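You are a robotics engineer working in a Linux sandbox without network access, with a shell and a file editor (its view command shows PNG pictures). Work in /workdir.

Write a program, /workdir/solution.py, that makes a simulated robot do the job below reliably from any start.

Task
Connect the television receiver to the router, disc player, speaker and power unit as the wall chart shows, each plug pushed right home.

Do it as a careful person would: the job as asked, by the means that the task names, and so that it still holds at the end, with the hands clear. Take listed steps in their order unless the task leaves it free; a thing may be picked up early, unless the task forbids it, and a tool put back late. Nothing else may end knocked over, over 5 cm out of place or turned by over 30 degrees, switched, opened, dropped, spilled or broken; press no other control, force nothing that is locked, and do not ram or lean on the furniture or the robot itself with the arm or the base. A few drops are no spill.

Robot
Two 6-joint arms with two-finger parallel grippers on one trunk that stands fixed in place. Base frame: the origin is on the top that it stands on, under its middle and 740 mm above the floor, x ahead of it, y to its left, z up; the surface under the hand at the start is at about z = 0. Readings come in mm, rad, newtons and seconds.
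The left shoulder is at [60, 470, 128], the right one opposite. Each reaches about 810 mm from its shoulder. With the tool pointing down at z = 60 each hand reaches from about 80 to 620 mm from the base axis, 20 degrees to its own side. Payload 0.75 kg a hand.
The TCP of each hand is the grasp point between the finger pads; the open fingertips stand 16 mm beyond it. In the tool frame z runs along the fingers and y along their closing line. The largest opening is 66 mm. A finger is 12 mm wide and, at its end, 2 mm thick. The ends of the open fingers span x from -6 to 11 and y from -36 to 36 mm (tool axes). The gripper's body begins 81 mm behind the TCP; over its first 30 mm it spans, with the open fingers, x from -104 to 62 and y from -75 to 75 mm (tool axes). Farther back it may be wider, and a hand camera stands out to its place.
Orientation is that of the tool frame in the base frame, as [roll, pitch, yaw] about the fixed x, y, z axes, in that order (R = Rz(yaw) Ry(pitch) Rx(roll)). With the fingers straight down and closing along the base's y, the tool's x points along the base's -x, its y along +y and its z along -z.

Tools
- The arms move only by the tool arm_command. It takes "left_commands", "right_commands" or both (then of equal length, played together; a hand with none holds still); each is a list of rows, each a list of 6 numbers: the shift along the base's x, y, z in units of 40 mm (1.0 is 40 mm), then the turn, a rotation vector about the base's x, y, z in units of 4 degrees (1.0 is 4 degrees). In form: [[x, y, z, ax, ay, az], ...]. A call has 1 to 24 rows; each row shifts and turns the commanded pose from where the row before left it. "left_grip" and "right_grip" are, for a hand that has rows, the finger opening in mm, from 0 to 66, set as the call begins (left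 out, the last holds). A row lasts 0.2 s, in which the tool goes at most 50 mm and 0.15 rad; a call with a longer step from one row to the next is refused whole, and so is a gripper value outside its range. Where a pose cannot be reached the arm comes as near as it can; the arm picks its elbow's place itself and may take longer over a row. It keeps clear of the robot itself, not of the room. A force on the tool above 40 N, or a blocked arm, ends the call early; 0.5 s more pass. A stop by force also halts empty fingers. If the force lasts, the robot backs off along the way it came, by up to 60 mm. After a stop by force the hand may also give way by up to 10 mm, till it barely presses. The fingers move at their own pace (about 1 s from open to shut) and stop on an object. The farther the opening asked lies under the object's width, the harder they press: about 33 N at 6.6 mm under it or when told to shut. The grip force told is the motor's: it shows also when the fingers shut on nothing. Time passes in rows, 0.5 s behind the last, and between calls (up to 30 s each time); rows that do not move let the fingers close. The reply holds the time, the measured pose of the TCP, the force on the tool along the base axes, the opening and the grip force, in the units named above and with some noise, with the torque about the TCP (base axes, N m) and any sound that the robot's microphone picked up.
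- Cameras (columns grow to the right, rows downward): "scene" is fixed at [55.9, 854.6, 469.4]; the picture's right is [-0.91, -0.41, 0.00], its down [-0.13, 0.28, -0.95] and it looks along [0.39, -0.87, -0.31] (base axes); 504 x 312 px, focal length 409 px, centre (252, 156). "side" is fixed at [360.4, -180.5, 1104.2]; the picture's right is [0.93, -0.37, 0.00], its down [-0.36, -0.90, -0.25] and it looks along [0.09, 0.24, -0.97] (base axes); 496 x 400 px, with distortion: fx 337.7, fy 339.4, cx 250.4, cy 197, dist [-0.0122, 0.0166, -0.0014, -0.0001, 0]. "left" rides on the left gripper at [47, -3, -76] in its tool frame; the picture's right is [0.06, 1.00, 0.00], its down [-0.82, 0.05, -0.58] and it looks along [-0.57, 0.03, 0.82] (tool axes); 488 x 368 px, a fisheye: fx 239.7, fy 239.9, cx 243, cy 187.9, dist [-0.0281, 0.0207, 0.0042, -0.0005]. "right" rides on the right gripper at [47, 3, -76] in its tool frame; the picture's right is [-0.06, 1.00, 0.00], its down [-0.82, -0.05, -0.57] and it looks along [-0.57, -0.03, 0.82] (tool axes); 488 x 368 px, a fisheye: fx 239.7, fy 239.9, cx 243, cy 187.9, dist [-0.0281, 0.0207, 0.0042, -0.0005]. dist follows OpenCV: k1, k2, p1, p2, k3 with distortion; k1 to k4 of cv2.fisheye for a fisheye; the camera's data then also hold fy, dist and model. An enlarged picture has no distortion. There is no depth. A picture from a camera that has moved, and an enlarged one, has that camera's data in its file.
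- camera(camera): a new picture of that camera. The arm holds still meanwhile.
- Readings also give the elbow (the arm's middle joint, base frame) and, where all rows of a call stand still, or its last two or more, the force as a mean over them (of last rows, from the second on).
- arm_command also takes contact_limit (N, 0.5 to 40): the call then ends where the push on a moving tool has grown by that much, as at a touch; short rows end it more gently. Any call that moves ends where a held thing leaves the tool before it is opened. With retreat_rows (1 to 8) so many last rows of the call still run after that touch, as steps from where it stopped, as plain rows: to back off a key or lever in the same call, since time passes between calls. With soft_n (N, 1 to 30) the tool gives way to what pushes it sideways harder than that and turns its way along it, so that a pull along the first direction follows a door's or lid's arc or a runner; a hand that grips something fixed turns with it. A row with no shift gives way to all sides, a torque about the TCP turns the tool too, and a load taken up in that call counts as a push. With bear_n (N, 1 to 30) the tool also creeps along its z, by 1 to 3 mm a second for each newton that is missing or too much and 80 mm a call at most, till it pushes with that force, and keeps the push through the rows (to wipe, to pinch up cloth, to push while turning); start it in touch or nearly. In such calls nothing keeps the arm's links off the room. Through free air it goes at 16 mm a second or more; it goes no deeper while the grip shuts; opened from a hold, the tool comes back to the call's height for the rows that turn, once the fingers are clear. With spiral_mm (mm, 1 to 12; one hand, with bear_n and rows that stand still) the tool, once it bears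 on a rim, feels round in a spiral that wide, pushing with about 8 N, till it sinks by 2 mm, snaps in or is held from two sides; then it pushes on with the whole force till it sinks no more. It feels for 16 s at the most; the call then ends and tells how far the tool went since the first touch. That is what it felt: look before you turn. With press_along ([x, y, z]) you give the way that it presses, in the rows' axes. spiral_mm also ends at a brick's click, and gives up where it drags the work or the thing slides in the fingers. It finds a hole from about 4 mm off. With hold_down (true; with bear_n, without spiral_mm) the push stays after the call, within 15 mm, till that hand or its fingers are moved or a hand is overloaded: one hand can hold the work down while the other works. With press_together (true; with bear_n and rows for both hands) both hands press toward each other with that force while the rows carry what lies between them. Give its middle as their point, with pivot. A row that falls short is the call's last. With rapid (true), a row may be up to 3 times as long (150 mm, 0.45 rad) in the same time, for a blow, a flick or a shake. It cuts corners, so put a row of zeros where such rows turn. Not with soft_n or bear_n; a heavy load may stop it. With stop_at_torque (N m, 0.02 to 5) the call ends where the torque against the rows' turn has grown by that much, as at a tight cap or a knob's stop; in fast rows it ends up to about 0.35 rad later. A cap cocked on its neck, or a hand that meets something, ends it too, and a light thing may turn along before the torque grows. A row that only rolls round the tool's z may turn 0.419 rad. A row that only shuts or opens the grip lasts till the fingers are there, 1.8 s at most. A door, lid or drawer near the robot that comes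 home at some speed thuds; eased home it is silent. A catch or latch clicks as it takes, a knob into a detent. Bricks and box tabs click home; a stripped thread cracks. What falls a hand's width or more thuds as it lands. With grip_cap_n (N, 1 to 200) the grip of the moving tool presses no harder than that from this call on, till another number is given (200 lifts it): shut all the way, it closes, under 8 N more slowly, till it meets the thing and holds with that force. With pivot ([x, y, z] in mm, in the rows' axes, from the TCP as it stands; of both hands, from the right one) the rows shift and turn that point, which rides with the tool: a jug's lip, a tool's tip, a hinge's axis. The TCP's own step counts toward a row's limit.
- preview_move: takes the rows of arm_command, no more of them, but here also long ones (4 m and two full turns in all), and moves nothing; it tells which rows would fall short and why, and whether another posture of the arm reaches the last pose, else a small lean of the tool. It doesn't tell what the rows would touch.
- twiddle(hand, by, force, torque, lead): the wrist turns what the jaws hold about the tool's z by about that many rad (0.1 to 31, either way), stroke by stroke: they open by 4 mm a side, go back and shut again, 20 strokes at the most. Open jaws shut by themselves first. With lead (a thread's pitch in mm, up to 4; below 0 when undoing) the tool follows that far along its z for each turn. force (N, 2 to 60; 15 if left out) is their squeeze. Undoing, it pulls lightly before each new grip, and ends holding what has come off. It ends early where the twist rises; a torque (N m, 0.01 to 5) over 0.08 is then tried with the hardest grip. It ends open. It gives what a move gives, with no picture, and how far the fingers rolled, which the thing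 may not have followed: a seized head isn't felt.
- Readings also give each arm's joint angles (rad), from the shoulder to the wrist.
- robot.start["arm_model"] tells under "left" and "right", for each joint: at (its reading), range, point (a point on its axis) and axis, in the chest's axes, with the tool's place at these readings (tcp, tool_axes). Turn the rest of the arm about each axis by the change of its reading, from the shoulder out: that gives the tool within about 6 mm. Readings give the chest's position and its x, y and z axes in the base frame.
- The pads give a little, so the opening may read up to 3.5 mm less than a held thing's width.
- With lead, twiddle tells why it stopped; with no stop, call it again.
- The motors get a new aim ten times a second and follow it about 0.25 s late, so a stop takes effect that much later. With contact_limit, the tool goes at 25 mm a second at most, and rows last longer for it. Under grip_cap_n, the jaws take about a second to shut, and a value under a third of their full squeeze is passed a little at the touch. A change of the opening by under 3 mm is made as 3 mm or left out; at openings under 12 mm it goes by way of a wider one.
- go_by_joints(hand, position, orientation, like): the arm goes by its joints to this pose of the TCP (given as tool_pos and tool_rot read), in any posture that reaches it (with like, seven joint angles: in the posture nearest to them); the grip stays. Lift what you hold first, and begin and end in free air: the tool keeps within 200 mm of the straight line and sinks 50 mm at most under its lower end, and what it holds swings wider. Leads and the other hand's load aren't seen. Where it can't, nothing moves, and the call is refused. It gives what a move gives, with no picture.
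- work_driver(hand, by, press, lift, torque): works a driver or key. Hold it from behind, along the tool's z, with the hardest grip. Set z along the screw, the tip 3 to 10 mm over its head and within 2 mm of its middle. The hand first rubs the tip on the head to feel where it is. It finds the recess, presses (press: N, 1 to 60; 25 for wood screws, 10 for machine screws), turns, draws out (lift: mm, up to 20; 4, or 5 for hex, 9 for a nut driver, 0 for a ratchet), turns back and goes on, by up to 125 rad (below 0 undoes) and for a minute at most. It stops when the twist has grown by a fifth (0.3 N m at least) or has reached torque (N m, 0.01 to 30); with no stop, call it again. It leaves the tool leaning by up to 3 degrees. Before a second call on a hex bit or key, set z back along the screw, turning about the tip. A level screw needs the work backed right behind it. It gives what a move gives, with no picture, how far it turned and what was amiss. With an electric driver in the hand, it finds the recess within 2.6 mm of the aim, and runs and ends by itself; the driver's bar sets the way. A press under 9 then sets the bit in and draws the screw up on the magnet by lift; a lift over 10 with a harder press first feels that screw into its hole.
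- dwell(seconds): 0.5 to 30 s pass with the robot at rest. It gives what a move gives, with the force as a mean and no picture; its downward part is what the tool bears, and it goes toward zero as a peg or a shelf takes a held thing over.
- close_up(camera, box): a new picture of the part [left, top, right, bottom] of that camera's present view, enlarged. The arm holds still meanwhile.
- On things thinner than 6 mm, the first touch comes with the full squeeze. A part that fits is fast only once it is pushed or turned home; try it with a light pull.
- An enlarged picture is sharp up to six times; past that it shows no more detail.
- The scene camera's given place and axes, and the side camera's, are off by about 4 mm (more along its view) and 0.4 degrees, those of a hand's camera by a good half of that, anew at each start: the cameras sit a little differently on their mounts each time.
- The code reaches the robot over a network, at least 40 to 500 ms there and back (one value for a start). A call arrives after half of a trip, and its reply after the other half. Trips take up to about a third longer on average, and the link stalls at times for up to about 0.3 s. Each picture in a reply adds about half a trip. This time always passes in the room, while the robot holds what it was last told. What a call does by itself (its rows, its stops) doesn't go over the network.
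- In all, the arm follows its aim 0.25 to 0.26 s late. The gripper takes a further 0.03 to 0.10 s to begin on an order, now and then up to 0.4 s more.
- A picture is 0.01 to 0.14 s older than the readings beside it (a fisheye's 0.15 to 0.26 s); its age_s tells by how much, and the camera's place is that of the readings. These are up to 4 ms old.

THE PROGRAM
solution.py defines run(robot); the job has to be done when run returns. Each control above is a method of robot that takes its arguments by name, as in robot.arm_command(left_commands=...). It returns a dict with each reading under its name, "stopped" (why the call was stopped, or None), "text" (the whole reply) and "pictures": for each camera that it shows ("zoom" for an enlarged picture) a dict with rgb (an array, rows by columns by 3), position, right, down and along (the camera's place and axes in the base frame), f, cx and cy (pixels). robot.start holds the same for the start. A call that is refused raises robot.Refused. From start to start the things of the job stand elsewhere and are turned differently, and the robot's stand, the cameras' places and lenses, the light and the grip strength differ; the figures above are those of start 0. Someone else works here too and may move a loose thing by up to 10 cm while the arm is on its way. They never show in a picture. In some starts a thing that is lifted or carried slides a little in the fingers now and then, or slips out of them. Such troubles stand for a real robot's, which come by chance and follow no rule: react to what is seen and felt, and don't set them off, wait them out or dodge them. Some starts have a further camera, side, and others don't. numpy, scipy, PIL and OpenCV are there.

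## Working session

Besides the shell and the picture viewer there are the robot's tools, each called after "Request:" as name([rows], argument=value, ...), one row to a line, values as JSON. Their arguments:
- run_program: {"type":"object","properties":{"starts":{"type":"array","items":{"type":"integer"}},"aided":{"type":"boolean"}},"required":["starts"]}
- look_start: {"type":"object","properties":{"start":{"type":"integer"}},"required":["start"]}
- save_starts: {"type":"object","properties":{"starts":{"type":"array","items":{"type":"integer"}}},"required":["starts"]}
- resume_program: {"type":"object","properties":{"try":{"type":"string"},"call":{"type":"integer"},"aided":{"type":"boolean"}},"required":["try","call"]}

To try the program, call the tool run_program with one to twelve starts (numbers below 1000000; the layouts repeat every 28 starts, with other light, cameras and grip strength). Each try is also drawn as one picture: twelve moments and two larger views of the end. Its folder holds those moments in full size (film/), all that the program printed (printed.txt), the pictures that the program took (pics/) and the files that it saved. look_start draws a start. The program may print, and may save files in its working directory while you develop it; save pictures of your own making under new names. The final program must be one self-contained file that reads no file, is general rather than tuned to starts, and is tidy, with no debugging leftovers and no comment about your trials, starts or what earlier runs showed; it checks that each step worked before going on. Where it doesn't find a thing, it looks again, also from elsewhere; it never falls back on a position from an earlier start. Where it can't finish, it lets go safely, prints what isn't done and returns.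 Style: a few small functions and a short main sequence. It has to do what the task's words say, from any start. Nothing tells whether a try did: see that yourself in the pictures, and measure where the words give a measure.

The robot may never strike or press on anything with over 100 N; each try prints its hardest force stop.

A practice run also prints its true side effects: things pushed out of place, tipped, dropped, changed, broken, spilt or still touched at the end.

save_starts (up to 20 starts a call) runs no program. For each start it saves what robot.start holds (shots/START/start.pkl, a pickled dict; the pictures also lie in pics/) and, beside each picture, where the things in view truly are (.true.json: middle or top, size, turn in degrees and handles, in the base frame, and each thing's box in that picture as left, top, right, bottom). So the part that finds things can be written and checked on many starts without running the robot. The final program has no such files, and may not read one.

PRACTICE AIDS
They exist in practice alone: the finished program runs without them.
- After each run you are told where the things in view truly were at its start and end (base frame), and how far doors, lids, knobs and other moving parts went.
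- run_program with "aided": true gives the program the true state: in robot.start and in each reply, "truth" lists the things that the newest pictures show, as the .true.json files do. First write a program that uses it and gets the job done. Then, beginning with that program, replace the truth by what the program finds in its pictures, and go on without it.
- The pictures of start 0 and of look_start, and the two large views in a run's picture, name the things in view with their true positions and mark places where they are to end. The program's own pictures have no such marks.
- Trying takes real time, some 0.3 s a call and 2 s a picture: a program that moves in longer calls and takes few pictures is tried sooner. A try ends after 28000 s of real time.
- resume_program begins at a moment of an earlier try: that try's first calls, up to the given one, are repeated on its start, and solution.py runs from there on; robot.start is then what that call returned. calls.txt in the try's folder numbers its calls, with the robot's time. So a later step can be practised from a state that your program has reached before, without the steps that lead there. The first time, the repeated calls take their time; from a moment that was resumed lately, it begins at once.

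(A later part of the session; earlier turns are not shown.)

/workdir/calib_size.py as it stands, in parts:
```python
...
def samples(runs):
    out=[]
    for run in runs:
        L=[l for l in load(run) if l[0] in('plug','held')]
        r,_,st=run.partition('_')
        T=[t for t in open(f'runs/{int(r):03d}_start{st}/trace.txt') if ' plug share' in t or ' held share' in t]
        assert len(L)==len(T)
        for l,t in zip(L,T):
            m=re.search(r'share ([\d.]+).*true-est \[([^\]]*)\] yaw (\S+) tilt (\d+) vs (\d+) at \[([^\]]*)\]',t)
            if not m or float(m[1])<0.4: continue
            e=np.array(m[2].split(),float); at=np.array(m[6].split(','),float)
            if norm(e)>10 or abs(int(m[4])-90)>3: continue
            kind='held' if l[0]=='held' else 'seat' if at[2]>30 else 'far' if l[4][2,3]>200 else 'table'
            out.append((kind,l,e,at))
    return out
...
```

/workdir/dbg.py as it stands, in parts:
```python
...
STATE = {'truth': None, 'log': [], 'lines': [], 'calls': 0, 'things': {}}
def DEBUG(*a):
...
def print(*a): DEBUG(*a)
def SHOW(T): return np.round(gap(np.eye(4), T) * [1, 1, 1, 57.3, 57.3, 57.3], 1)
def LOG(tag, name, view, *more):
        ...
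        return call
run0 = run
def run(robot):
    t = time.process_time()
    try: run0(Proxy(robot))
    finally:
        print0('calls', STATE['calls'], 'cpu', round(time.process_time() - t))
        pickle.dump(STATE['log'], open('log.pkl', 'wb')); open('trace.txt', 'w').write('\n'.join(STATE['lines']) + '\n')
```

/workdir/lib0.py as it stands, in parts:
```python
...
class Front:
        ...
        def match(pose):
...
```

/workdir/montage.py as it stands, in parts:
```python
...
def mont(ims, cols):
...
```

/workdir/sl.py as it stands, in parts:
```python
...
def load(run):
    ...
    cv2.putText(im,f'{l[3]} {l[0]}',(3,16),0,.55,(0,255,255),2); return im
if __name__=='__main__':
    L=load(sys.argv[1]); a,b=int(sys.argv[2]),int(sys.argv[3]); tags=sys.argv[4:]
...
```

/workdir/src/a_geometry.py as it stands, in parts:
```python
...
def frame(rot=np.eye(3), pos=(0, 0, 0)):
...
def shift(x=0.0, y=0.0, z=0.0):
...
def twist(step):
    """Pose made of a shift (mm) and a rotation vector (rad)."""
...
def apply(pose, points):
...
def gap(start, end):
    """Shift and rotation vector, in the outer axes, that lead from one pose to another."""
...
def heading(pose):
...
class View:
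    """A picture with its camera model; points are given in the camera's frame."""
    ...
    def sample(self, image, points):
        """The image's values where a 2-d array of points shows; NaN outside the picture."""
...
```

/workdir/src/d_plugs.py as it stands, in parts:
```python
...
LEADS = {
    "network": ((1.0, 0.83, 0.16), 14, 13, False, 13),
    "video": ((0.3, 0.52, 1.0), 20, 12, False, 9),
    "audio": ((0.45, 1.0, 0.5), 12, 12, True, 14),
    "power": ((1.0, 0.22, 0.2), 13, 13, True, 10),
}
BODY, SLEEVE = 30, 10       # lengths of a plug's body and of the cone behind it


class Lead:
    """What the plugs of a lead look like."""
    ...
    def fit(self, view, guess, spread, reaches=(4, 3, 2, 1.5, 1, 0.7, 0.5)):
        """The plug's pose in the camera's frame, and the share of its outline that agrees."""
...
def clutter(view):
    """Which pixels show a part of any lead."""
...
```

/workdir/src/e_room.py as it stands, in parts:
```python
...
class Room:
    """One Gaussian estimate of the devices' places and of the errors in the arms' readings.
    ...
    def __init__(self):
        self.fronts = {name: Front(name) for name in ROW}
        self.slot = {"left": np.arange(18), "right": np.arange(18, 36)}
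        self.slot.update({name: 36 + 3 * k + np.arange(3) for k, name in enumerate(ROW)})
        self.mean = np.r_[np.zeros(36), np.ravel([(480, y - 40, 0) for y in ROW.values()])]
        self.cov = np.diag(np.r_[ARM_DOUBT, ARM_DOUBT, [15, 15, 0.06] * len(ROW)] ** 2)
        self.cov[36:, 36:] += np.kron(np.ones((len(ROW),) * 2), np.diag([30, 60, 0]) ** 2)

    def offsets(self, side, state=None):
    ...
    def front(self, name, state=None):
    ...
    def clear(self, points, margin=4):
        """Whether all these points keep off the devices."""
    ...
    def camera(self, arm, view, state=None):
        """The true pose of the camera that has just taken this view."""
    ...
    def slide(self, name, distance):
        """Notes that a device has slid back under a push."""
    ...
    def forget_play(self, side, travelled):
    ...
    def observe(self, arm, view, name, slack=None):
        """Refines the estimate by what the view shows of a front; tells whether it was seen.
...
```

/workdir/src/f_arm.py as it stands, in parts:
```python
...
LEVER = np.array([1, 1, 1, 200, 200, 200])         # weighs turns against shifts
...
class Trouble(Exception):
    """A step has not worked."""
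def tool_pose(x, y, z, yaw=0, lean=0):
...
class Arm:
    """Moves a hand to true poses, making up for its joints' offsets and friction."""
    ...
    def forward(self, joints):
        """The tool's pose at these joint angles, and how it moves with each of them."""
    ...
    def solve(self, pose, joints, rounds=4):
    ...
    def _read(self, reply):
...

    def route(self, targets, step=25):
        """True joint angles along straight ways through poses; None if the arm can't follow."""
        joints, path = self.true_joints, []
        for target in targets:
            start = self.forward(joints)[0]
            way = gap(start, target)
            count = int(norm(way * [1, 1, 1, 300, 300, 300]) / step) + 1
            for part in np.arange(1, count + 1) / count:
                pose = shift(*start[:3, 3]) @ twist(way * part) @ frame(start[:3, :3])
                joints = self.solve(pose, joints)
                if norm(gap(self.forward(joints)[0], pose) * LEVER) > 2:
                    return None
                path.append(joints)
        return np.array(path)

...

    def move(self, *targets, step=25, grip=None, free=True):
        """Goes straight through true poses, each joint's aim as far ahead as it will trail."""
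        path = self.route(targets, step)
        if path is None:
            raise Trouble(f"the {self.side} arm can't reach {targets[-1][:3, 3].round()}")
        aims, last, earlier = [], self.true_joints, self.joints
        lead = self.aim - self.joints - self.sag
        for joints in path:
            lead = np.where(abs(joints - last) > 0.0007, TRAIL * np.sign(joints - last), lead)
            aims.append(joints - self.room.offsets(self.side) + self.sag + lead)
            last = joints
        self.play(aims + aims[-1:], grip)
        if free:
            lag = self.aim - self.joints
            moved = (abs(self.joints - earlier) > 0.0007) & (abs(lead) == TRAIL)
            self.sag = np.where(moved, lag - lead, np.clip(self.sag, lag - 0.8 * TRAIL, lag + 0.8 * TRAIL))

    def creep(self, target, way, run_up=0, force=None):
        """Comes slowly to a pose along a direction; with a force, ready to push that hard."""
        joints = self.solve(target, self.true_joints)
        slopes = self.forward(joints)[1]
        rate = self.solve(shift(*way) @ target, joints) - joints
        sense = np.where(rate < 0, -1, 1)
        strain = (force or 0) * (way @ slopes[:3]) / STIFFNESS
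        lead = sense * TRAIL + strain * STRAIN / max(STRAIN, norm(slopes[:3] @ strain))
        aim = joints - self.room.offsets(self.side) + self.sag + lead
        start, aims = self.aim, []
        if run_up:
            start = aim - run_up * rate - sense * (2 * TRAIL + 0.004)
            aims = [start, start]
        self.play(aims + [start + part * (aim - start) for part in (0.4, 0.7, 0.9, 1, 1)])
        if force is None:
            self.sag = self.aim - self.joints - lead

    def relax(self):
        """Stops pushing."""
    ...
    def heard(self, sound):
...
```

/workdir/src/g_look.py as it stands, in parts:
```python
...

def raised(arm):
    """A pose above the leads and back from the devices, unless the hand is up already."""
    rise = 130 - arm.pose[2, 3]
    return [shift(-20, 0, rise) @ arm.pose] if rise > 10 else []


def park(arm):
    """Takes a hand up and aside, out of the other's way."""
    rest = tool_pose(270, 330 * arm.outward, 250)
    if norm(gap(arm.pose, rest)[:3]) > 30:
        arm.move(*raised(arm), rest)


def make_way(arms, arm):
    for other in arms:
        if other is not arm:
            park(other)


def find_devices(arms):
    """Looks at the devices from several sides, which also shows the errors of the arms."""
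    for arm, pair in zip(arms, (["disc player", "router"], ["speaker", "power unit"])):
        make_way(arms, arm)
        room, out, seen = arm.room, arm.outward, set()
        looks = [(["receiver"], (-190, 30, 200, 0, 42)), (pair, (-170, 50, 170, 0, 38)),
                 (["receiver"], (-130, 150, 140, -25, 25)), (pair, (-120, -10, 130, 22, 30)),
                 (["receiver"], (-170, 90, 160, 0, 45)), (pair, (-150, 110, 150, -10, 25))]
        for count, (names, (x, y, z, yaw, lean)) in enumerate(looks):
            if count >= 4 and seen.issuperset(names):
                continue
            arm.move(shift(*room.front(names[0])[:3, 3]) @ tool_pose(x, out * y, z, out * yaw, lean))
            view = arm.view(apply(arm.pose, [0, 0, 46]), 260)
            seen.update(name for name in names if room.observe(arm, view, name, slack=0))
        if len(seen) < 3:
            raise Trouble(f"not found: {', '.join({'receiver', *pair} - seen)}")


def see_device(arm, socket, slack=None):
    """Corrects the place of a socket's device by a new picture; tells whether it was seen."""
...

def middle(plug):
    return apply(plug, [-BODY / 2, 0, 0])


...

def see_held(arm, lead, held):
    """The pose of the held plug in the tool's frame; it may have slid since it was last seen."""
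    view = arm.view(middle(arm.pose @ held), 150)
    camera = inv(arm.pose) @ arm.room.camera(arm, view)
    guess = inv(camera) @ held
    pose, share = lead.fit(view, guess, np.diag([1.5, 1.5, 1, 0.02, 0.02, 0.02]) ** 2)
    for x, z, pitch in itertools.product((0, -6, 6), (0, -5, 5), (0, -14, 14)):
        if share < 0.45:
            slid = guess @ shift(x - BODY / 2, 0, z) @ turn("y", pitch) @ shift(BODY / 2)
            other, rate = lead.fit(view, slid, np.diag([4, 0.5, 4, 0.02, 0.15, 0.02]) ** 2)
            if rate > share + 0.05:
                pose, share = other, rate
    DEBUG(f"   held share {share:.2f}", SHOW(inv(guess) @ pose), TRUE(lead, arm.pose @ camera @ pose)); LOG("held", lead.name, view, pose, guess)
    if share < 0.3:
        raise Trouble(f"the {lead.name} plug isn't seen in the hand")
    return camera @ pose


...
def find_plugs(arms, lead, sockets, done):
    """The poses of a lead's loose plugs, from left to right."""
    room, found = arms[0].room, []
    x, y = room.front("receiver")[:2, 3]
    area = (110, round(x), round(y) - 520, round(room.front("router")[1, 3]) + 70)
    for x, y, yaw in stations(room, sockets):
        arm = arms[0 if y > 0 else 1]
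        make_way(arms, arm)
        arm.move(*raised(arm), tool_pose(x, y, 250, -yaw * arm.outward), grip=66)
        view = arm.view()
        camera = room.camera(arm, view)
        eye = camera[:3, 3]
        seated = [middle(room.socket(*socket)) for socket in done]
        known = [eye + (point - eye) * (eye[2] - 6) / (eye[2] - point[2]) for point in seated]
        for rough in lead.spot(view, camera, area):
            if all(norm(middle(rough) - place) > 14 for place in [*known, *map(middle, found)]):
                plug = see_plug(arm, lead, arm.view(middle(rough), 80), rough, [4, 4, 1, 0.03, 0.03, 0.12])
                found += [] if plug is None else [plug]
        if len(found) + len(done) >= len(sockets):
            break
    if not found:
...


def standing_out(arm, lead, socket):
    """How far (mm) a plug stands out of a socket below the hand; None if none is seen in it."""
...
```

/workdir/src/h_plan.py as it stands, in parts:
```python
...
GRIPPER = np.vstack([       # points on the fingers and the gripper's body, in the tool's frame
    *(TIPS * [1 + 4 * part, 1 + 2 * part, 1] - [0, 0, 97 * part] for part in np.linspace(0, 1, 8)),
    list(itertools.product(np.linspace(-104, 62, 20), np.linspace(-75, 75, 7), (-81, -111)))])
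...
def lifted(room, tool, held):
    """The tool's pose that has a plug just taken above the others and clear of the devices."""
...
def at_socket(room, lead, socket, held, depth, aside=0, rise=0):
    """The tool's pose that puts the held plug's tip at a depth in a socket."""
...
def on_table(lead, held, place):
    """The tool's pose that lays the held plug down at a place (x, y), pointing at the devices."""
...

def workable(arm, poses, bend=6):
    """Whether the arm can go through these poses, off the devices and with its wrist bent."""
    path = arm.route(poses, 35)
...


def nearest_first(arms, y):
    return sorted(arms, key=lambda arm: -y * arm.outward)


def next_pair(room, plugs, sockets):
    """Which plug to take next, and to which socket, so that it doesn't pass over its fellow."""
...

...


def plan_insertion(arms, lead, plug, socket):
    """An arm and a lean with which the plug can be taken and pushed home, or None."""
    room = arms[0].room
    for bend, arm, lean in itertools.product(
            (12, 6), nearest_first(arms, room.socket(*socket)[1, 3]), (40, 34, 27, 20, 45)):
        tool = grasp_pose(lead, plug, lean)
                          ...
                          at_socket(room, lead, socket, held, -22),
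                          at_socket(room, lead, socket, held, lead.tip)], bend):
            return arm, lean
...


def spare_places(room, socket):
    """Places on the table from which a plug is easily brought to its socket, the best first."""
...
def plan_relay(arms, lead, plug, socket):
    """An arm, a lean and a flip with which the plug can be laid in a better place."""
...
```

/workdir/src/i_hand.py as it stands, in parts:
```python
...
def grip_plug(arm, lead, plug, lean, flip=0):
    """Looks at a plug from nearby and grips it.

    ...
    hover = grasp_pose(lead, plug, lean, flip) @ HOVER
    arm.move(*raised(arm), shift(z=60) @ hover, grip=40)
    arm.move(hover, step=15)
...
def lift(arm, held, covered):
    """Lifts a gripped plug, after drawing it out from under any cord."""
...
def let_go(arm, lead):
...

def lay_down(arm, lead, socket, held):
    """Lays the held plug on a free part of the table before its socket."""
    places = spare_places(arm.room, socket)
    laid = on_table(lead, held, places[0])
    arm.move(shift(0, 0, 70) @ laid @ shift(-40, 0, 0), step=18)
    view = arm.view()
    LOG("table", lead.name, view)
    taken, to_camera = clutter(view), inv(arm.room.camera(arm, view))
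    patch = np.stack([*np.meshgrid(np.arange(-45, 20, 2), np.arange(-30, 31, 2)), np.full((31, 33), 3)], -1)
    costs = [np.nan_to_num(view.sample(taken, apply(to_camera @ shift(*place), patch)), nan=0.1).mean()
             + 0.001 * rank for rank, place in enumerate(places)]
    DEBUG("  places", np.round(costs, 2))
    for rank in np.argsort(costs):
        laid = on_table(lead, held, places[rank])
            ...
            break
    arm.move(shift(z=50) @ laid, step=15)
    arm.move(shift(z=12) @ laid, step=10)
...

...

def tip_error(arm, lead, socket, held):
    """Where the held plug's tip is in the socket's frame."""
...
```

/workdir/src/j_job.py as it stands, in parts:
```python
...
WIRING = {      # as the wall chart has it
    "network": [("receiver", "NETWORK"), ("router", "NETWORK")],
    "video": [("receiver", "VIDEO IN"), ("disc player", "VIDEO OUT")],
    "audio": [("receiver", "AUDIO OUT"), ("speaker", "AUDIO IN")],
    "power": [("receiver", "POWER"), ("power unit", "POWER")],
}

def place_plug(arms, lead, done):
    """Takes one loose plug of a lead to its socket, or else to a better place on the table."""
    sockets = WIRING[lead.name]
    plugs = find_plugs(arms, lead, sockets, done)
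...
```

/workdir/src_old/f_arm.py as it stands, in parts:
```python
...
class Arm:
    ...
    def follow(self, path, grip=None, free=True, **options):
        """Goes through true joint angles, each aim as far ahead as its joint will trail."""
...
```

```bash
cd /workdir; rm -rf src_old; cp -r src src_old; python - <<'EOF'
import re
def sub(f, a, b, n=1):
    s = open('src/' + f).read(); assert s.count(a) >= 1, (f, a); open('src/' + f, 'w').write(s.replace(a, b, n))
def between(f, a, b, new):
    s = open('src/' + f).read(); i = s.index(a); j = s.index(b, i) if b else len(s); open('src/' + f, 'w').write(s[:i] + new + s[j:])
sub('d_plugs.py', '14, 13, False', '13.8, 12.8, False'); sub('d_plugs.py', '20, 12, False', '19.85, 11.85, False')
sub('d_plugs.py', '12, 12, True', '12.4, 12.4, True'); sub('d_plugs.py', '13, 13, True', '13.2, 13.2, True')
between('f_arm.py', '    def route(', '    def move(', '''    def route(self, targets, step=25, spare=2, joints=None):
        """True joint angles along straight ways through poses; None if the arm can't follow.

        The joints keep some degrees to spare, from their ends and from a straight wrist.
        """
        joints, path = self.true_joints if joints is None else joints, []
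        for target in targets:
            start = self.forward(joints)[0]
            way = gap(start, target)
            count = int(norm(way * [1, 1, 1, 300, 300, 300]) / step) + 1
            for part in np.arange(1, count + 1) / count:
                pose = shift(*start[:3, 3]) @ twist(way * part) @ frame(start[:3, :3])
                joints = self.solve(pose, joints)
                read = joints - self.room.offsets(self.side)
                slack = np.r_[read - self.limits[:, 0], self.limits[:, 1] - read, read[4], joints[4]]
                if norm(gap(self.forward(joints)[0], pose) * LEVER) > 2 or slack.min() < np.radians(spare):
                    return None
                path.append(joints)
        return np.array(path)

    def play(self, aims, grip=None):
        """Sends joint aims as rows of the tool's pose."""
        options = {} if grip is None else {self.side + "_grip": grip}
        poses = [self.forward(aim)[0] for aim in [self.aim, *aims]]
        rows = []
        for step in map(gap, poses, poses[1:]):
            parts = int(max(norm(step[:3]) / 45, norm(step[3:]) / 0.13)) + 1
            rows += [list(step / parts / np.repeat([40, np.radians(4)], 3))] * parts
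        before = self.pose
        for first in range(0, len(rows), 24):
            options[self.side + "_commands"] = rows[first:first + 24]
            self._read(self.robot.arm_command(**options))
            stopped = self.reply["stopped"]
            if stopped or "out of reach" in self.reply["text"]:
                self.aim = self.joints + (0 if stopped else self.sag)
                raise Trouble(f"the {self.side} arm {stopped or 'fell short'}")
        self.aim = aims[-1]
        self.room.forget_play(self.side, norm(gap(before, self.pose) * LEVER))

    def travel(self, target, grip=None):
        """Goes up from among the leads and over to a pose, by its joints if no straight way is open."""
        rise = 130 - self.pose[2, 3]
        up = [shift(-20, 0, rise) @ self.pose] if rise > 10 else []
        if self.route([*up, target]) is None:
            path = self.route([target], joints=self.home)
            if path is None:
                raise Trouble(f"the {self.side} arm can't reach {target[:3, 3].round()}")
            if up and self.route(up) is not None:
                self.move(*up)
            aim, up = path[-1] - self.room.offsets(self.side), []
            pose = self.forward(aim)[0]
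            DEBUG("by joints")
            self._read(self.robot.go_by_joints(
                hand=self.side, position=list(pose[:3, 3]), like=list(np.insert(aim, 2, 0)),
                orientation=list(Rotation.from_matrix(pose[:3, :3]).as_euler("xyz"))))
            self.aim = self.joints if self.reply["stopped"] else aim
            self.room.forget_play(self.side, np.inf)
        self.move(*up, target, grip=grip)

''')
sub('f_arm.py', '''        sense = np.where(rate < 0, -1, 1)
''', '''        ahead = (joints - self.true_joints) * (not run_up)
        sense = np.sign(np.where(abs(ahead) > 0.002, ahead, rate))
''')
between('g_look.py', 'def raised(', 'def make_way', '''def park(arm):
    """Takes a hand up and aside, out of the other's way."""
    rest = tool_pose(270, 330 * arm.outward, 250)
    if norm(gap(arm.pose, rest)[:3]) > 30:
        arm.travel(rest)


''')
sub('g_look.py', 'arm.move(shift(*room.front(names[0])', 'arm.travel(shift(*room.front(names[0])')
sub('g_look.py', 'arm.move(*raised(arm), tool_pose(x, y, 250, -yaw * arm.outward), grip=66)', 'arm.travel(tool_pose(x, y, 250, -yaw * arm.outward), grip=66)')
sub('g_look.py', '''        eye = camera[:3, 3]
''', '''        eye = camera[:3, 3]
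        room.overviews = [(view, inv(camera)), *room.overviews[:1]]; LOG("table", lead.name, view, camera)
''')
sub('g_look.py', '''def middle(plug):''', '''def find_again(arms, socket):
    """Looks for a socket's device with an empty hand, farther and farther round its place."""
    room = arms[0].room
    for slack, (x, y, z, lean) in zip((10, 40, 110), ((-130, 0, 100, 35), (-170, 40, 130, 38), (-210, 0, 170, 38))):
        arm = arms[0 if room.socket(*socket)[1, 3] > 0 else 1]
        make_way(arms, arm)
        arm.travel(shift(*room.socket(*socket)[:3, 3]) @ tool_pose(x, y * arm.outward, z, 0, lean), grip=66)
        if room.observe(arm, arm.view(apply(arm.pose, [0, 0, 46]), 260), socket[0], slack):
            return
    raise Trouble(f"the {socket[0]} isn't seen")


def middle(plug):''')
sub('g_look.py', 'def see_held(arm, lead, held):', 'def see_held(arm, lead, held, pitch_doubt=0.03):')
sub('g_look.py', '''    pose, share = lead.fit(view, guess, np.diag([1.5, 1.5, 1, 0.02, 0.02, 0.02]) ** 2)
''', '''    spread = np.diag([1.5, 1.5, 0.8, 0.02, 0, 0.02]) ** 2
    pivoting = pitch_doubt * np.array([0, 0, -GRIP_BACK, 0, 1, 0])
    pose, share = lead.fit(view, guess, spread + np.outer(pivoting, pivoting))
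''')
sub('d_plugs.py', "BODY, SLEEVE = 30, 10       # lengths of a plug's body and of the cone behind it\n", "BODY, SLEEVE = 30, 10       # lengths of a plug's body and of the cone behind it\nGRIP_BACK = 18              # how far behind the body's front the fingers hold it\n")
sub('e_room.py', '''        self.slot = {"left"''', '''        self.overviews = []     # the newest views of the table, each with the way into its frame
        self.slot = {"left"''')
between('h_plan.py', 'def workable(', 'def nearest_first', '''def workable(arm, poses, spare=6):
    """Whether the arm can go through these poses with some degrees to spare, and off the devices."""
    path = arm.route(poses, 35, spare)
    return (path is not None and path[:, 2].max() < 2.8
            and all(arm.room.clear(apply(arm.forward(joints)[0], GRIPPER)) for joints in path))


''')
between('h_plan.py', 'def next_pair(', 'def plan_insertion', '''def next_pair(room, plugs, sockets, wanted):
    """Which plug to take next, and to which socket, so that it doesn't pass over its fellow."""
    def distance(pair):
        return norm(gap(pair[0], room.socket(*pair[1]))[:2])

    if len(plugs) < 2:
        return min(itertools.product(plugs, wanted), key=distance)
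    pairs = list(zip(plugs, sorted(sockets, key=lambda socket: -room.socket(*socket)[1, 3])))
    (left, left_socket), (right, right_socket) = pairs
    if len(wanted) < 2:
        return pairs[right_socket in wanted]
    if room.socket(*right_socket)[1, 3] > left[1, 3] - 40:
        return pairs[0]
    if room.socket(*left_socket)[1, 3] < right[1, 3] + 40:
        return pairs[1]
    return min(pairs, key=distance)


''')
sub('h_plan.py', 'for bend, arm, lean in itertools.product(\n            (12, 6)', 'for spare, arm, lean in itertools.product(\n            (11, 5)')
sub('h_plan.py', 'lead.tip)], bend)', 'lead.tip)], spare)')
sub('i_hand.py', 'arm.move(*raised(arm), shift(z=60) @ hover, grip=40)', 'arm.travel(shift(z=60) @ hover, grip=40)')
between('i_hand.py', 'def lay_down(', '    arm.move(shift(z=50) @ laid, step=15)', '''def lay_down(arm, lead, socket, held):
    """Lays the held plug on a free part of the table before its socket."""
    patch = np.stack([*np.meshgrid(np.arange(-45, 20, 2), np.arange(-30, 31, 2)), np.full((31, 33), 3)], -1)
    view, to_camera = arm.room.overviews[0]
    taken, places = clutter(view), spare_places(arm.room, socket)
    costs = [np.nan_to_num(view.sample(taken, apply(to_camera @ shift(*place), patch)), nan=0.1).mean()
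             + 0.001 * rank for rank, place in enumerate(places)]
    DEBUG("  places", np.round(costs, 2))
    for rank in np.argsort(costs):
        laid = on_table(lead, held, places[rank])
        if workable(arm, [shift(z=50) @ laid, laid], 4):
            break
''')
between('i_hand.py', 'def tip_error(', None, '''def in_socket(arm, socket, held, ahead):
    """Where a point of the held plug's axis, so far ahead of its body, is in the socket's frame."""
    return apply(inv(arm.room.socket(*socket)) @ arm.pose @ held, [ahead, 0, 0])


def line_up(arm, lead, socket, held):
    """Brings the plug's tip right before the socket; gives the plug's pose in the tool's frame."""
    def before(distance, aside=0, rise=0):
        return at_socket(arm.room, lead, socket, held, -distance, aside * arm.outward, rise)

    for distance, aside, rise in ((50, 22, 60), (60, -25, 60), (70, 45, 40)):
        arm.move(before(distance, aside, rise), step=18)
        if see_device(arm, socket, slack=15):
            break
    else:
        raise Trouble(f"the {socket[0]} isn't where it was seen")
    held = see_held(arm, lead, held)
    if not workable(arm, [before(30, 0, 30), before(22), before(-lead.tip)], 3):
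        raise Trouble(f"the {lead.name} plug sits badly in the fingers")
    way = arm.room.socket(*socket)[:3, 0]
    arm.move(before(30, 0, 30), before(22), step=10)
    arm.creep(before(12), way, run_up=5)
    held = see_held(arm, lead, held)
    see_device(arm, socket)
    if not workable(arm, [before(12), before(-lead.tip)], 3):
        raise Trouble(f"the {lead.name} plug has slid in the fingers")
    for count in range(6):
        arm.creep(before(3), way, run_up=5)
        DEBUG("  creep", in_socket(arm, socket, held, lead.tip).round(1))
        if count and norm(in_socket(arm, socket, held, lead.tip)[1:]) < 0.6:
            break
    return held


def push(arm, lead, socket, held, most):
    """Pushes in short steps, harder where the plug resists; gives the depth and whether it snapped.

    A plug whose tip is in already is set straight about the place where it passes the rim.
    """
    room, way = arm.room, arm.room.socket(*socket)[:3, 0]
    depth = in_socket(arm, socket, held, lead.tip)[0]
    aside, rise = in_socket(arm, socket, held, 3)[1:] * (depth > 2)
    force, boost, snapped = 0, 0, False
    SNAP("push", lead.name, socket, held); DEBUG("  anchor", round(aside, 1), round(rise, 1), SHOW(inv(room.socket(*socket)) @ arm.pose @ held))
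    while not snapped and force <= most and depth < lead.tip + 55:
        try:
            arm.creep(at_socket(room, lead, socket, held, depth + 2.5, aside, rise + boost), way, force=force)
        except Trouble:
            force = np.inf
        snapped, error = arm.heard("snap"), in_socket(arm, socket, held, lead.tip)
        DEBUG("  push", force, error.round(1), arm.reply[arm.side + "_ft_force"], "SNAP" * snapped)
        gain, depth = error[0] - depth, error[0]
        boost = np.clip(boost + rise - error[2], -4, 4)
        force = force + 3 if gain < 1.2 else max(force - 2, 0) if gain > 3.5 else force
    arm.relax()
    if depth > lead.tip + 2.5:
        room.slide(socket[0], depth - lead.tip + 4 * (not snapped))
    return depth, snapped


def push_home(arm, lead, socket, held):
    """Pushes a plug whose tip is in, each time straightened anew; tells whether it snapped."""
    for _ in range(3):
        held = see_held(arm, lead, held, pitch_doubt=0.08)
        if push(arm, lead, socket, held, 28)[1]:
            return True
    return False


def insert(arm, lead, socket, held):
    """Pushes the held plug into its socket and lets go of it; tells whether it snapped home."""
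    for _ in range(3):
        held = line_up(arm, lead, socket, held)
        depth, snapped = push(arm, lead, socket, held, 9)
        if snapped or depth > 2:
            snapped = snapped or push_home(arm, lead, socket, held)
            let_go(arm, lead)
            return snapped
        arm.move(arm.pose @ held @ shift(-25) @ inv(held), step=6)
    raise Trouble(f"the {lead.name} plug doesn't go into the {socket[0]}")


def make_sure(arm, lead, socket, snapped):
    """Looks at a plug and pushes it again unless it is home; tells whether it is, None if it is gone."""
    for again in (True, True, False):
        out = standing_out(arm, lead, socket)
        DEBUG("  standing out", out)
        if out is None:
            return None
        if out < (2.5 if snapped else 1.5) or not again:
            return out < 2.5
        held, _, _ = grip_plug(arm, lead, arm.room.socket(*socket) @ shift(-out), 40)
        snapped = push_home(arm, lead, socket, held)
        let_go(arm, lead)
''')
between('j_job.py', '\n\ndef place_plug', None, '''# Leads whose sockets interleave have to cross. The outer plug of the second one goes in
# first, so that no plug is carried across a cord that is fast at both ends.
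STEPS = [("video", 1), ("network", 2), ("video", 2), ("power", 1), ("audio", 2), ("power", 2)]


def place_plug(arms, lead, wanted, home):
    """Takes one loose plug of a lead to a wanted socket, or else to a better place on the table."""
    sockets = WIRING[lead.name]
    plugs = find_plugs(arms, lead, sockets, [socket for socket in sockets if socket in home])
    plug, socket = next_pair(arms[0].room, plugs, sockets, wanted)
    direct = plan_insertion(arms, lead, plug, socket)
    arm, *grasp = direct or plan_relay(arms, lead, plug, socket)
    DEBUG(" PLAN", lead.name, socket, arm.side, grasp, plug[:2, 3].round(), round(heading(plug)))
    make_way(arms, arm)
    held, good, covered = grip_plug(arm, lead, plug, *grasp)
    try:
        lift(arm, held, covered)
        if not (direct and good):
            DEBUG("relay", lead.name, "crowded" if direct else "reach")
            return lay_down(arm, lead, socket, held)
        snapped = insert(arm, lead, socket, held)
    except Trouble:
        if arm.opening > 2 and arm.reply[arm.side + "_grasp_force"] > 5:
            arm.move(lifted(arm.room, arm.pose, held), step=10)
            lay_down(arm, lead, socket, held)
        raise
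    home[socket] = False
    home[socket] = make_sure(arm, lead, socket, snapped)
    if home[socket] is None:
        del home[socket]


def connect(arms, lead, sockets, home):
    """Works on a lead till these sockets hold its plugs, or it has been tried often enough."""
    troubled = False
    for _ in range(4 + 2 * len(sockets)):
        wanted = [socket for socket in sockets if socket not in home]
        if not wanted:
            break
        SNAP("connect", lead.name, home)
        try:
            for socket in wanted * troubled:
                find_again(arms, socket)
            troubled = False
            place_plug(arms, lead, wanted, home)
        except Trouble as trouble:
            print("trying again:", trouble)
            troubled = True


def work(arms, home):
    for name, count in STEPS:
        connect(arms, Lead(name), WIRING[name][:count], home)


def run(robot):
    room = Room()
    arms = [Arm(robot, side, room) for side in ("left", "right")]
    home = {}       # for each socket that holds its plug: whether that is right home
    find_devices(arms)
    work(arms, home)
    for arm in arms:
        park(arm)
    for name, sockets in WIRING.items():
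        for device, label in sockets:
            if not home.get((device, label)):
                print(f"not done: the {name} plug isn't home in {label} of the {device}")
''')
sub('j_job.py', '[("receiver", "POWER"), ("power unit", "POWER")]', '[("power unit", "POWER"), ("receiver", "POWER")]')
s = open('dbg.py').read()
s = s.replace("run0 = run\n", '''ARMS = []
_init = Arm.__init__
def _init2(self, *a): _init(self, *a); ARMS.append(self)
Arm.__init__ = _init2
def SNAP(tag, *args):
    room = ARMS[0].room
    STATE.setdefault('snaps', {})[STATE['calls'], tag] = pickle.dumps((room.mean, room.cov, [(a.aim, a.sag, a.joints, a.opening) for a in ARMS], args))
class Fake:
    def __init__(s, start): s.start = start
def RESUME(robot, run, call, tag):
    start, snaps = pickle.load(open(f'/workdir/runs/{run}/snaps.pkl', 'rb'))
    room = Room(); room.mean, room.cov, states, args = pickle.loads(snaps[call, tag])
    arms = [Arm(Fake(start), side, room) for side in ('left', 'right')]
    for a, s in zip(arms, states): a.aim, a.sag, a.joints, a.opening = s; a.robot = robot; a.reply = robot.start
    STATE['calls'] = call; STATE['start'] = start
    return arms, args
run0 = run
''')
s = s.replace("pickle.dump(STATE['log']", "pickle.dump((STATE.get('start', robot.start), STATE.get('snaps')), open('snaps.pkl', 'wb')); pickle.dump(STATE['log']")
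open('dbg.py', 'w').write(s)
EOF
grep -n "raised\|tip_error" src/*.py; sh build.sh
```

```text
(no output)
```

Request:
run_program(starts=[0,1,9], aided=true)

```text
start 0: the program ran to its end; ended at 670 s after 431 calls; force stops 0; side effects: none; picture: runs/026_start0/film.png
truly, at the start (base frame, mm): network lead middle [310.0, 122.0, 3.0]; network plug middle [434.0, 150.0, 7.0], turned -102.0 degrees; network plug middle [413.0, 48.0, 7.0], turned -102.0 degrees; video lead middle [229.0, 203.0, 4.0]; video plug middle [350.0, 227.0, 6.0], turned -104.0 degrees; video plug middle [330.0, 125.0, 6.0], turned -104.0 degrees; audio lead middle [277.0, -200.0, 4.0]; audio plug middle [385.0, -133.0, 6.0], turned -84.0 degrees; audio plug middle [400.0, -237.0, 6.0], turned -83.0 degrees; power lead middle [322.0, -117.0, 3.0]; power plug middle [438.0, -68.0, 7.0], turned -92.0 degrees; power plug middle [434.0, -172.0, 7.0], turned -92.0 degrees; speaker middle [574.0, -192.0, 85.0], turned -90.0 degrees; receiver middle [574.0, 5.0, 45.0], turned -90.0 degrees; disc player middle [574.0, 238.0, 43.0], turned -90.0 degrees; power unit middle [574.0, -282.0, 45.0], turned -90.0 degrees
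truly, at the end (base frame, mm): network lead middle [391.0, 245.0, 22.0]; network plug middle [486.0, 372.0, 45.0], turned -89.0 degrees; network plug middle [486.0, 117.0, 45.0], turned -90.0 degrees; video lead middle [376.0, 112.0, 22.0]; video plug middle [483.0, 197.0, 44.0], turned -90.0 degrees; video plug middle [484.0, 28.0, 45.0], turned -90.0 degrees; audio lead middle [377.0, -106.0, 22.0]; audio plug middle [487.0, -18.0, 45.0], turned -90.0 degrees; audio plug middle [486.0, -192.0, 45.0], turned -90.0 degrees; power lead middle [377.0, -195.0, 23.0]; power plug middle [485.0, -108.0, 45.0], turned -90.0 degrees; power plug middle [485.0, -282.0, 45.0], turned -90.0 degrees; copper-ended battery middle [295.0, 475.0, 13.0], turned -90.0 degrees; copper-ended battery middle [340.0, 475.0, 13.0], turned -90.0 degrees; battery rest middle [355.0, 475.0, 9.0], turned -90.0 degrees; battery lid middle [405.0, 475.0, 18.0], turned -90.0 degrees
trying again: the power plug isn't seen in the hand
relay audio crowded
calls 431 cpu 33

start 1: the program ran to its end; ended at 841 s after 473 calls; force stops 0; side effects: none; picture: runs/026_start1/film.png
truly, at the start (base frame, mm): network lead middle [256.0, 151.0, 3.0]; network plug middle [374.0, 199.0, 7.0], turned -92.0 degrees; network plug middle [370.0, 95.0, 7.0], turned -92.0 degrees; video lead middle [230.0, 287.0, 3.0]; video plug middle [336.0, 355.0, 6.0], turned -82.0 degrees; video plug middle [351.0, 252.0, 6.0], turned -82.0 degrees; audio lead middle [315.0, -164.0, 3.0]; audio plug middle [441.0, -186.0, 6.0], turned -124.0 degrees; audio plug middle [383.0, -272.0, 6.0], turned -124.0 degrees; power lead middle [316.0, -16.0, 3.0]; power plug middle [432.0, 33.0,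 7.0], turned -92.0 degrees; power plug middle [429.0, -72.0, 7.0], turned -92.0 degrees; speaker middle [574.0, -192.0, 85.0], turned -90.0 degrees; disc player middle [574.0, 238.0, 43.0], turned -90.0 degrees; router middle [574.0, 362.0, 80.0], turned -90.0 degrees; receiver middle [574.0, 5.0, 45.0], turned -90.0 degrees
truly, at the end (base frame, mm): network lead middle [387.0, 240.0, 22.0]; network plug middle [486.0, 362.0, 45.0], turned -90.0 degrees; network plug middle [485.0, 118.0, 45.0], turned -92.0 degrees; video lead middle [377.0, 112.0, 22.0]; video plug middle [484.0, 198.0, 45.0], turned -90.0 degrees; video plug middle [484.0, 27.0, 45.0], turned -90.0 degrees; audio lead middle [382.0, -100.0, 19.0]; audio plug middle [486.0, -18.0, 45.0], turned -90.0 degrees; audio plug middle [486.0, -191.0, 45.0], turned -90.0 degrees; power lead middle [377.0, -198.0, 23.0]; power plug middle [485.0, -108.0, 46.0], turned -90.0 degrees; power plug middle [483.0, -289.0, 45.0], turned -90.0 degrees; copper-ended battery middle [295.0, 475.0, 13.0], turned -90.0 degrees; copper-ended battery middle [340.0, 475.0, 13.0], turned -90.0 degrees; battery rest middle [355.0, 475.0, 9.0], turned -90.0 degrees; battery lid middle [405.0, 475.0, 18.0], turned -90.0 degrees
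trying again: the video plug doesn't go into the receiver
relay audio crowded
calls 473 cpu 33

start 9: the program ran to its end; ended at 758 s after 456 calls; force stops 0; side effects: none; picture: runs/026_start9/film.png
truly, at the start (base frame, mm): network lead middle [286.0, 165.0, 3.0]; network plug middle [412.0, 180.0, 7.0], turned -107.0 degrees; network plug middle [381.0, 81.0, 7.0], turned -107.0 degrees; video lead middle [331.0, 304.0, 3.0]; video plug middle [430.0, 379.0, 6.0], turned -77.0 degrees; video plug middle [453.0, 278.0, 6.0], turned -77.0 degrees; audio lead middle [235.0, -150.0, 4.0]; audio plug middle [332.0, -67.0, 6.0], turned -73.0 degrees; audio plug middle [362.0, -166.0, 6.0], turned -73.0 degrees; power lead middle [287.0, -93.0, 3.0]; power plug middle [366.0, 5.0, 7.0], turned -63.0 degrees; power plug middle [412.0, -88.0, 7.0], turned -63.0 degrees; speaker middle [574.0, -192.0, 85.0], turned -90.0 degrees; power unit middle [540.0, -286.0, 45.0], turned -88.0 degrees; disc player middle [574.0, 238.0, 43.0], turned -90.0 degrees; receiver middle [574.0, 5.0, 45.0], turned -90.0 degrees
truly, at the end (base frame, mm): network lead middle [388.0, 242.0, 23.0]; network plug middle [484.0, 368.0, 45.0], turned -90.0 degrees; network plug middle [486.0, 118.0, 45.0], turned -91.0 degrees; video lead middle [377.0, 111.0, 22.0]; video plug middle [484.0, 198.0, 45.0], turned -90.0 degrees; video plug middle [484.0, 28.0, 45.0], turned -90.0 degrees; audio lead middle [401.0, -131.0, 20.0]; audio plug middle [487.0, -18.0, 45.0], turned -90.0 degrees; audio plug middle [487.0, -192.0, 45.0], turned -90.0 degrees; power lead middle [382.0, -209.0, 20.0]; power plug middle [485.0, -108.0, 45.0], turned -90.0 degrees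; power plug middle [484.0, -283.0, 45.0], turned -90.0 degrees; copper-ended battery middle [295.0, 475.0, 13.0], turned -90.0 degrees; copper-ended battery middle [340.0, 475.0, 13.0], turned -90.0 degrees; battery rest middle [355.0, 475.0, 9.0], turned -90.0 degrees; battery lid middle [405.0, 475.0, 18.0], turned -90.0 degrees
relay power crowded
calls 456 cpu 31
```

```bash
cd /workdir; cat > sm.py <<'EOF'
"""sm.py RUN_START...: one line for each plug"""
import sys,re,glob
for run in sys.argv[1:]:
    r,_,st=run.partition('_')
    for d in sorted(glob.glob(f'runs/{int(r):03d}_start{st or "*"}')):
        out=[]; print('==',d[5:]); cur=''; last=None
        for l in open(d+'/trace.txt'):
            n,_,t=l.strip().partition(' '); t=t.strip()
            if last and not t.startswith('push'): cur+=last; last=None
            if t.startswith('PLAN'):
                if cur: print(cur)
                m=re.match(r"PLAN (\w+) \('(\w+).*'\) (\w+) \[(.*?)\] \[(.*?)\] (\S+)",t)
                cur=f"{n} {m[1][:3]}>{m[2][:3]} {m[3][0]}{m[4].replace(' ','')} @{','.join(x.rstrip('.') for x in m[5].split())},{m[6]}"
            elif t.startswith('push'):
                m=re.match(r'push (\S+) \[\s*(\S+)',t); last=f" F{m[1]}:{float(m[2]):.0f}{'S' if 'SNAP' in t else ''}"
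            elif t.startswith('standing'): v=t.split()[-1]; cur+=' out'+(v if v=='None' else f'{float(v):.1f}')
            elif t.startswith('gripped'): cur+=' '+t[8:].replace(' good','').strip()
            elif not l[5:].startswith(' '): cur+=f' [{n} {t[:70]}]'
        print(cur)
EOF
python sm.py 26; cat > maps.py <<'EOF'
from sl import *
def rect(l, S=.62):
    v=View(l[2]); cam=l[4]
    xs,ys=np.meshgrid(np.arange(520,120,-1/S),np.arange(cam[1,3]+250,cam[1,3]-250,-1/S),indexing='ij')
    im=np.nan_to_num(v.sample(v.rgb,apply(inv(cam),np.stack([xs,ys,0*xs+5],-1))))
    im=(255*(np.clip(im[:,:,::-1]/np.percentile(im,97)*.85,0,1))**.8).astype(np.uint8).copy()
    cv2.putText(im,f'{l[3]} {l[1]} y{cam[1,3]:.0f}',(3,im.shape[0]-6),0,.45,(0,255,255),1); return im
if __name__=='__main__':
    ims=[]
    for a in sys.argv[1:]:
        run,*rng=a.split(':'); lo,hi=map(int,rng) if rng else (0,9999)
        ims+=[rect(l) for l in load(run) if l[0]=='table' and lo<=l[3]<=hi]
    cv2.imwrite('v/a.png',mont(ims[:30],5))
EOF
python maps.py 26_1 26_9
```

```text
== 026_start0
23 vid>rec l40 @342,120,-14 18.7 F9:4 F12:8S out0.5
68 net>rou l40 @444,146,-12 12.7 F7:29 F6:13S out-0.3
116 net>rec l34 @395,113,-53 12.7 F9:11S out0.3
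155 vid>dis l40 @326,311,76 19.0 F9:6 F6:9S out1.1
200 pow>pow r45 @446,-174,-2 11.7 [219 trying again: the power plug isn't seen in the hand]
227 pow>pow r40 @373,-208,0 11.4 F9:5 F15:11S out-0.3
274 aud>spe r40 @410,-236,4 10.9 F9:11 F15:15S out-0.2
324 aud>rec r40 @394,-131,8 10.7 POOR [333 relay audio crowded]
342 aud>rec r40 @385,1,39 10.9 F8:8 F9:13S out0.3
389 pow>rec r40 @440,-76,38 11.7 F9:5 F12:10S out-0.9
== 026_start1
23 vid>rec l40 @364,255,9 18.7 F9:0 F9:-0 F9:0 [93 trying again: the video plug doesn't go into the receiver]
99 vid>rec l40 @371,-2,-20 18.7 F9:2 F12:9S out0.4
140 net>rec l40 @381,96,-3 13.0 F9:8 F9:11S out0.7
183 net>rou l40 @386,200,-2 13.0 F6:13S out0.0
217 vid>dis l40 @316,328,88 18.7 F9:5 F12:10S out-0.2
262 pow>pow r40 @437,-72,-1 11.5 F9:51 F24:9S out0.2
327 aud>rec r40 @447,-193,-34 10.8 F9:10 F12:14S out0.0
369 aud>spe r40 @388,-281,-50 11.2 POOR [378 relay audio crowded]
386 aud>spe r40 @372,-182,-26 10.8 F9:11 F9:14S out1.2
432 pow>rec r40 @417,27,64 11.5 F9:3 F15:10S out-0.4
== 026_start9
25 vid>rec l40 @470,285,13 18.9 F9:-0 F9:3 F12:9S out2.0
84 net>rec l40 @396,80,-18 12.9 F9:6 F12:12S out0.5
129 net>rou l40 @427,179,-18 12.9 F7:32S out1.0
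175 vid>dis l40 @375,280,57 18.9 F9:3 F15:9S out0.0
223 pow>pow r40 @430,-80,27 11.4 F9:7 F24:44S out0.0
286 aud>spe r40 @379,-158,21 10.8 F9:10 F12:15S out-0.5
332 aud>rec r40 @358,-86,37 10.8 F9:8 F27:10 F15:14S out-0.2
393 pow>rec r40 @356,-18,73 5.1 POOR [402 relay power crowded]
412 pow>rec r40 @342,-50,23 11.7 COVERED F9:5 F15:10S out0.0
```

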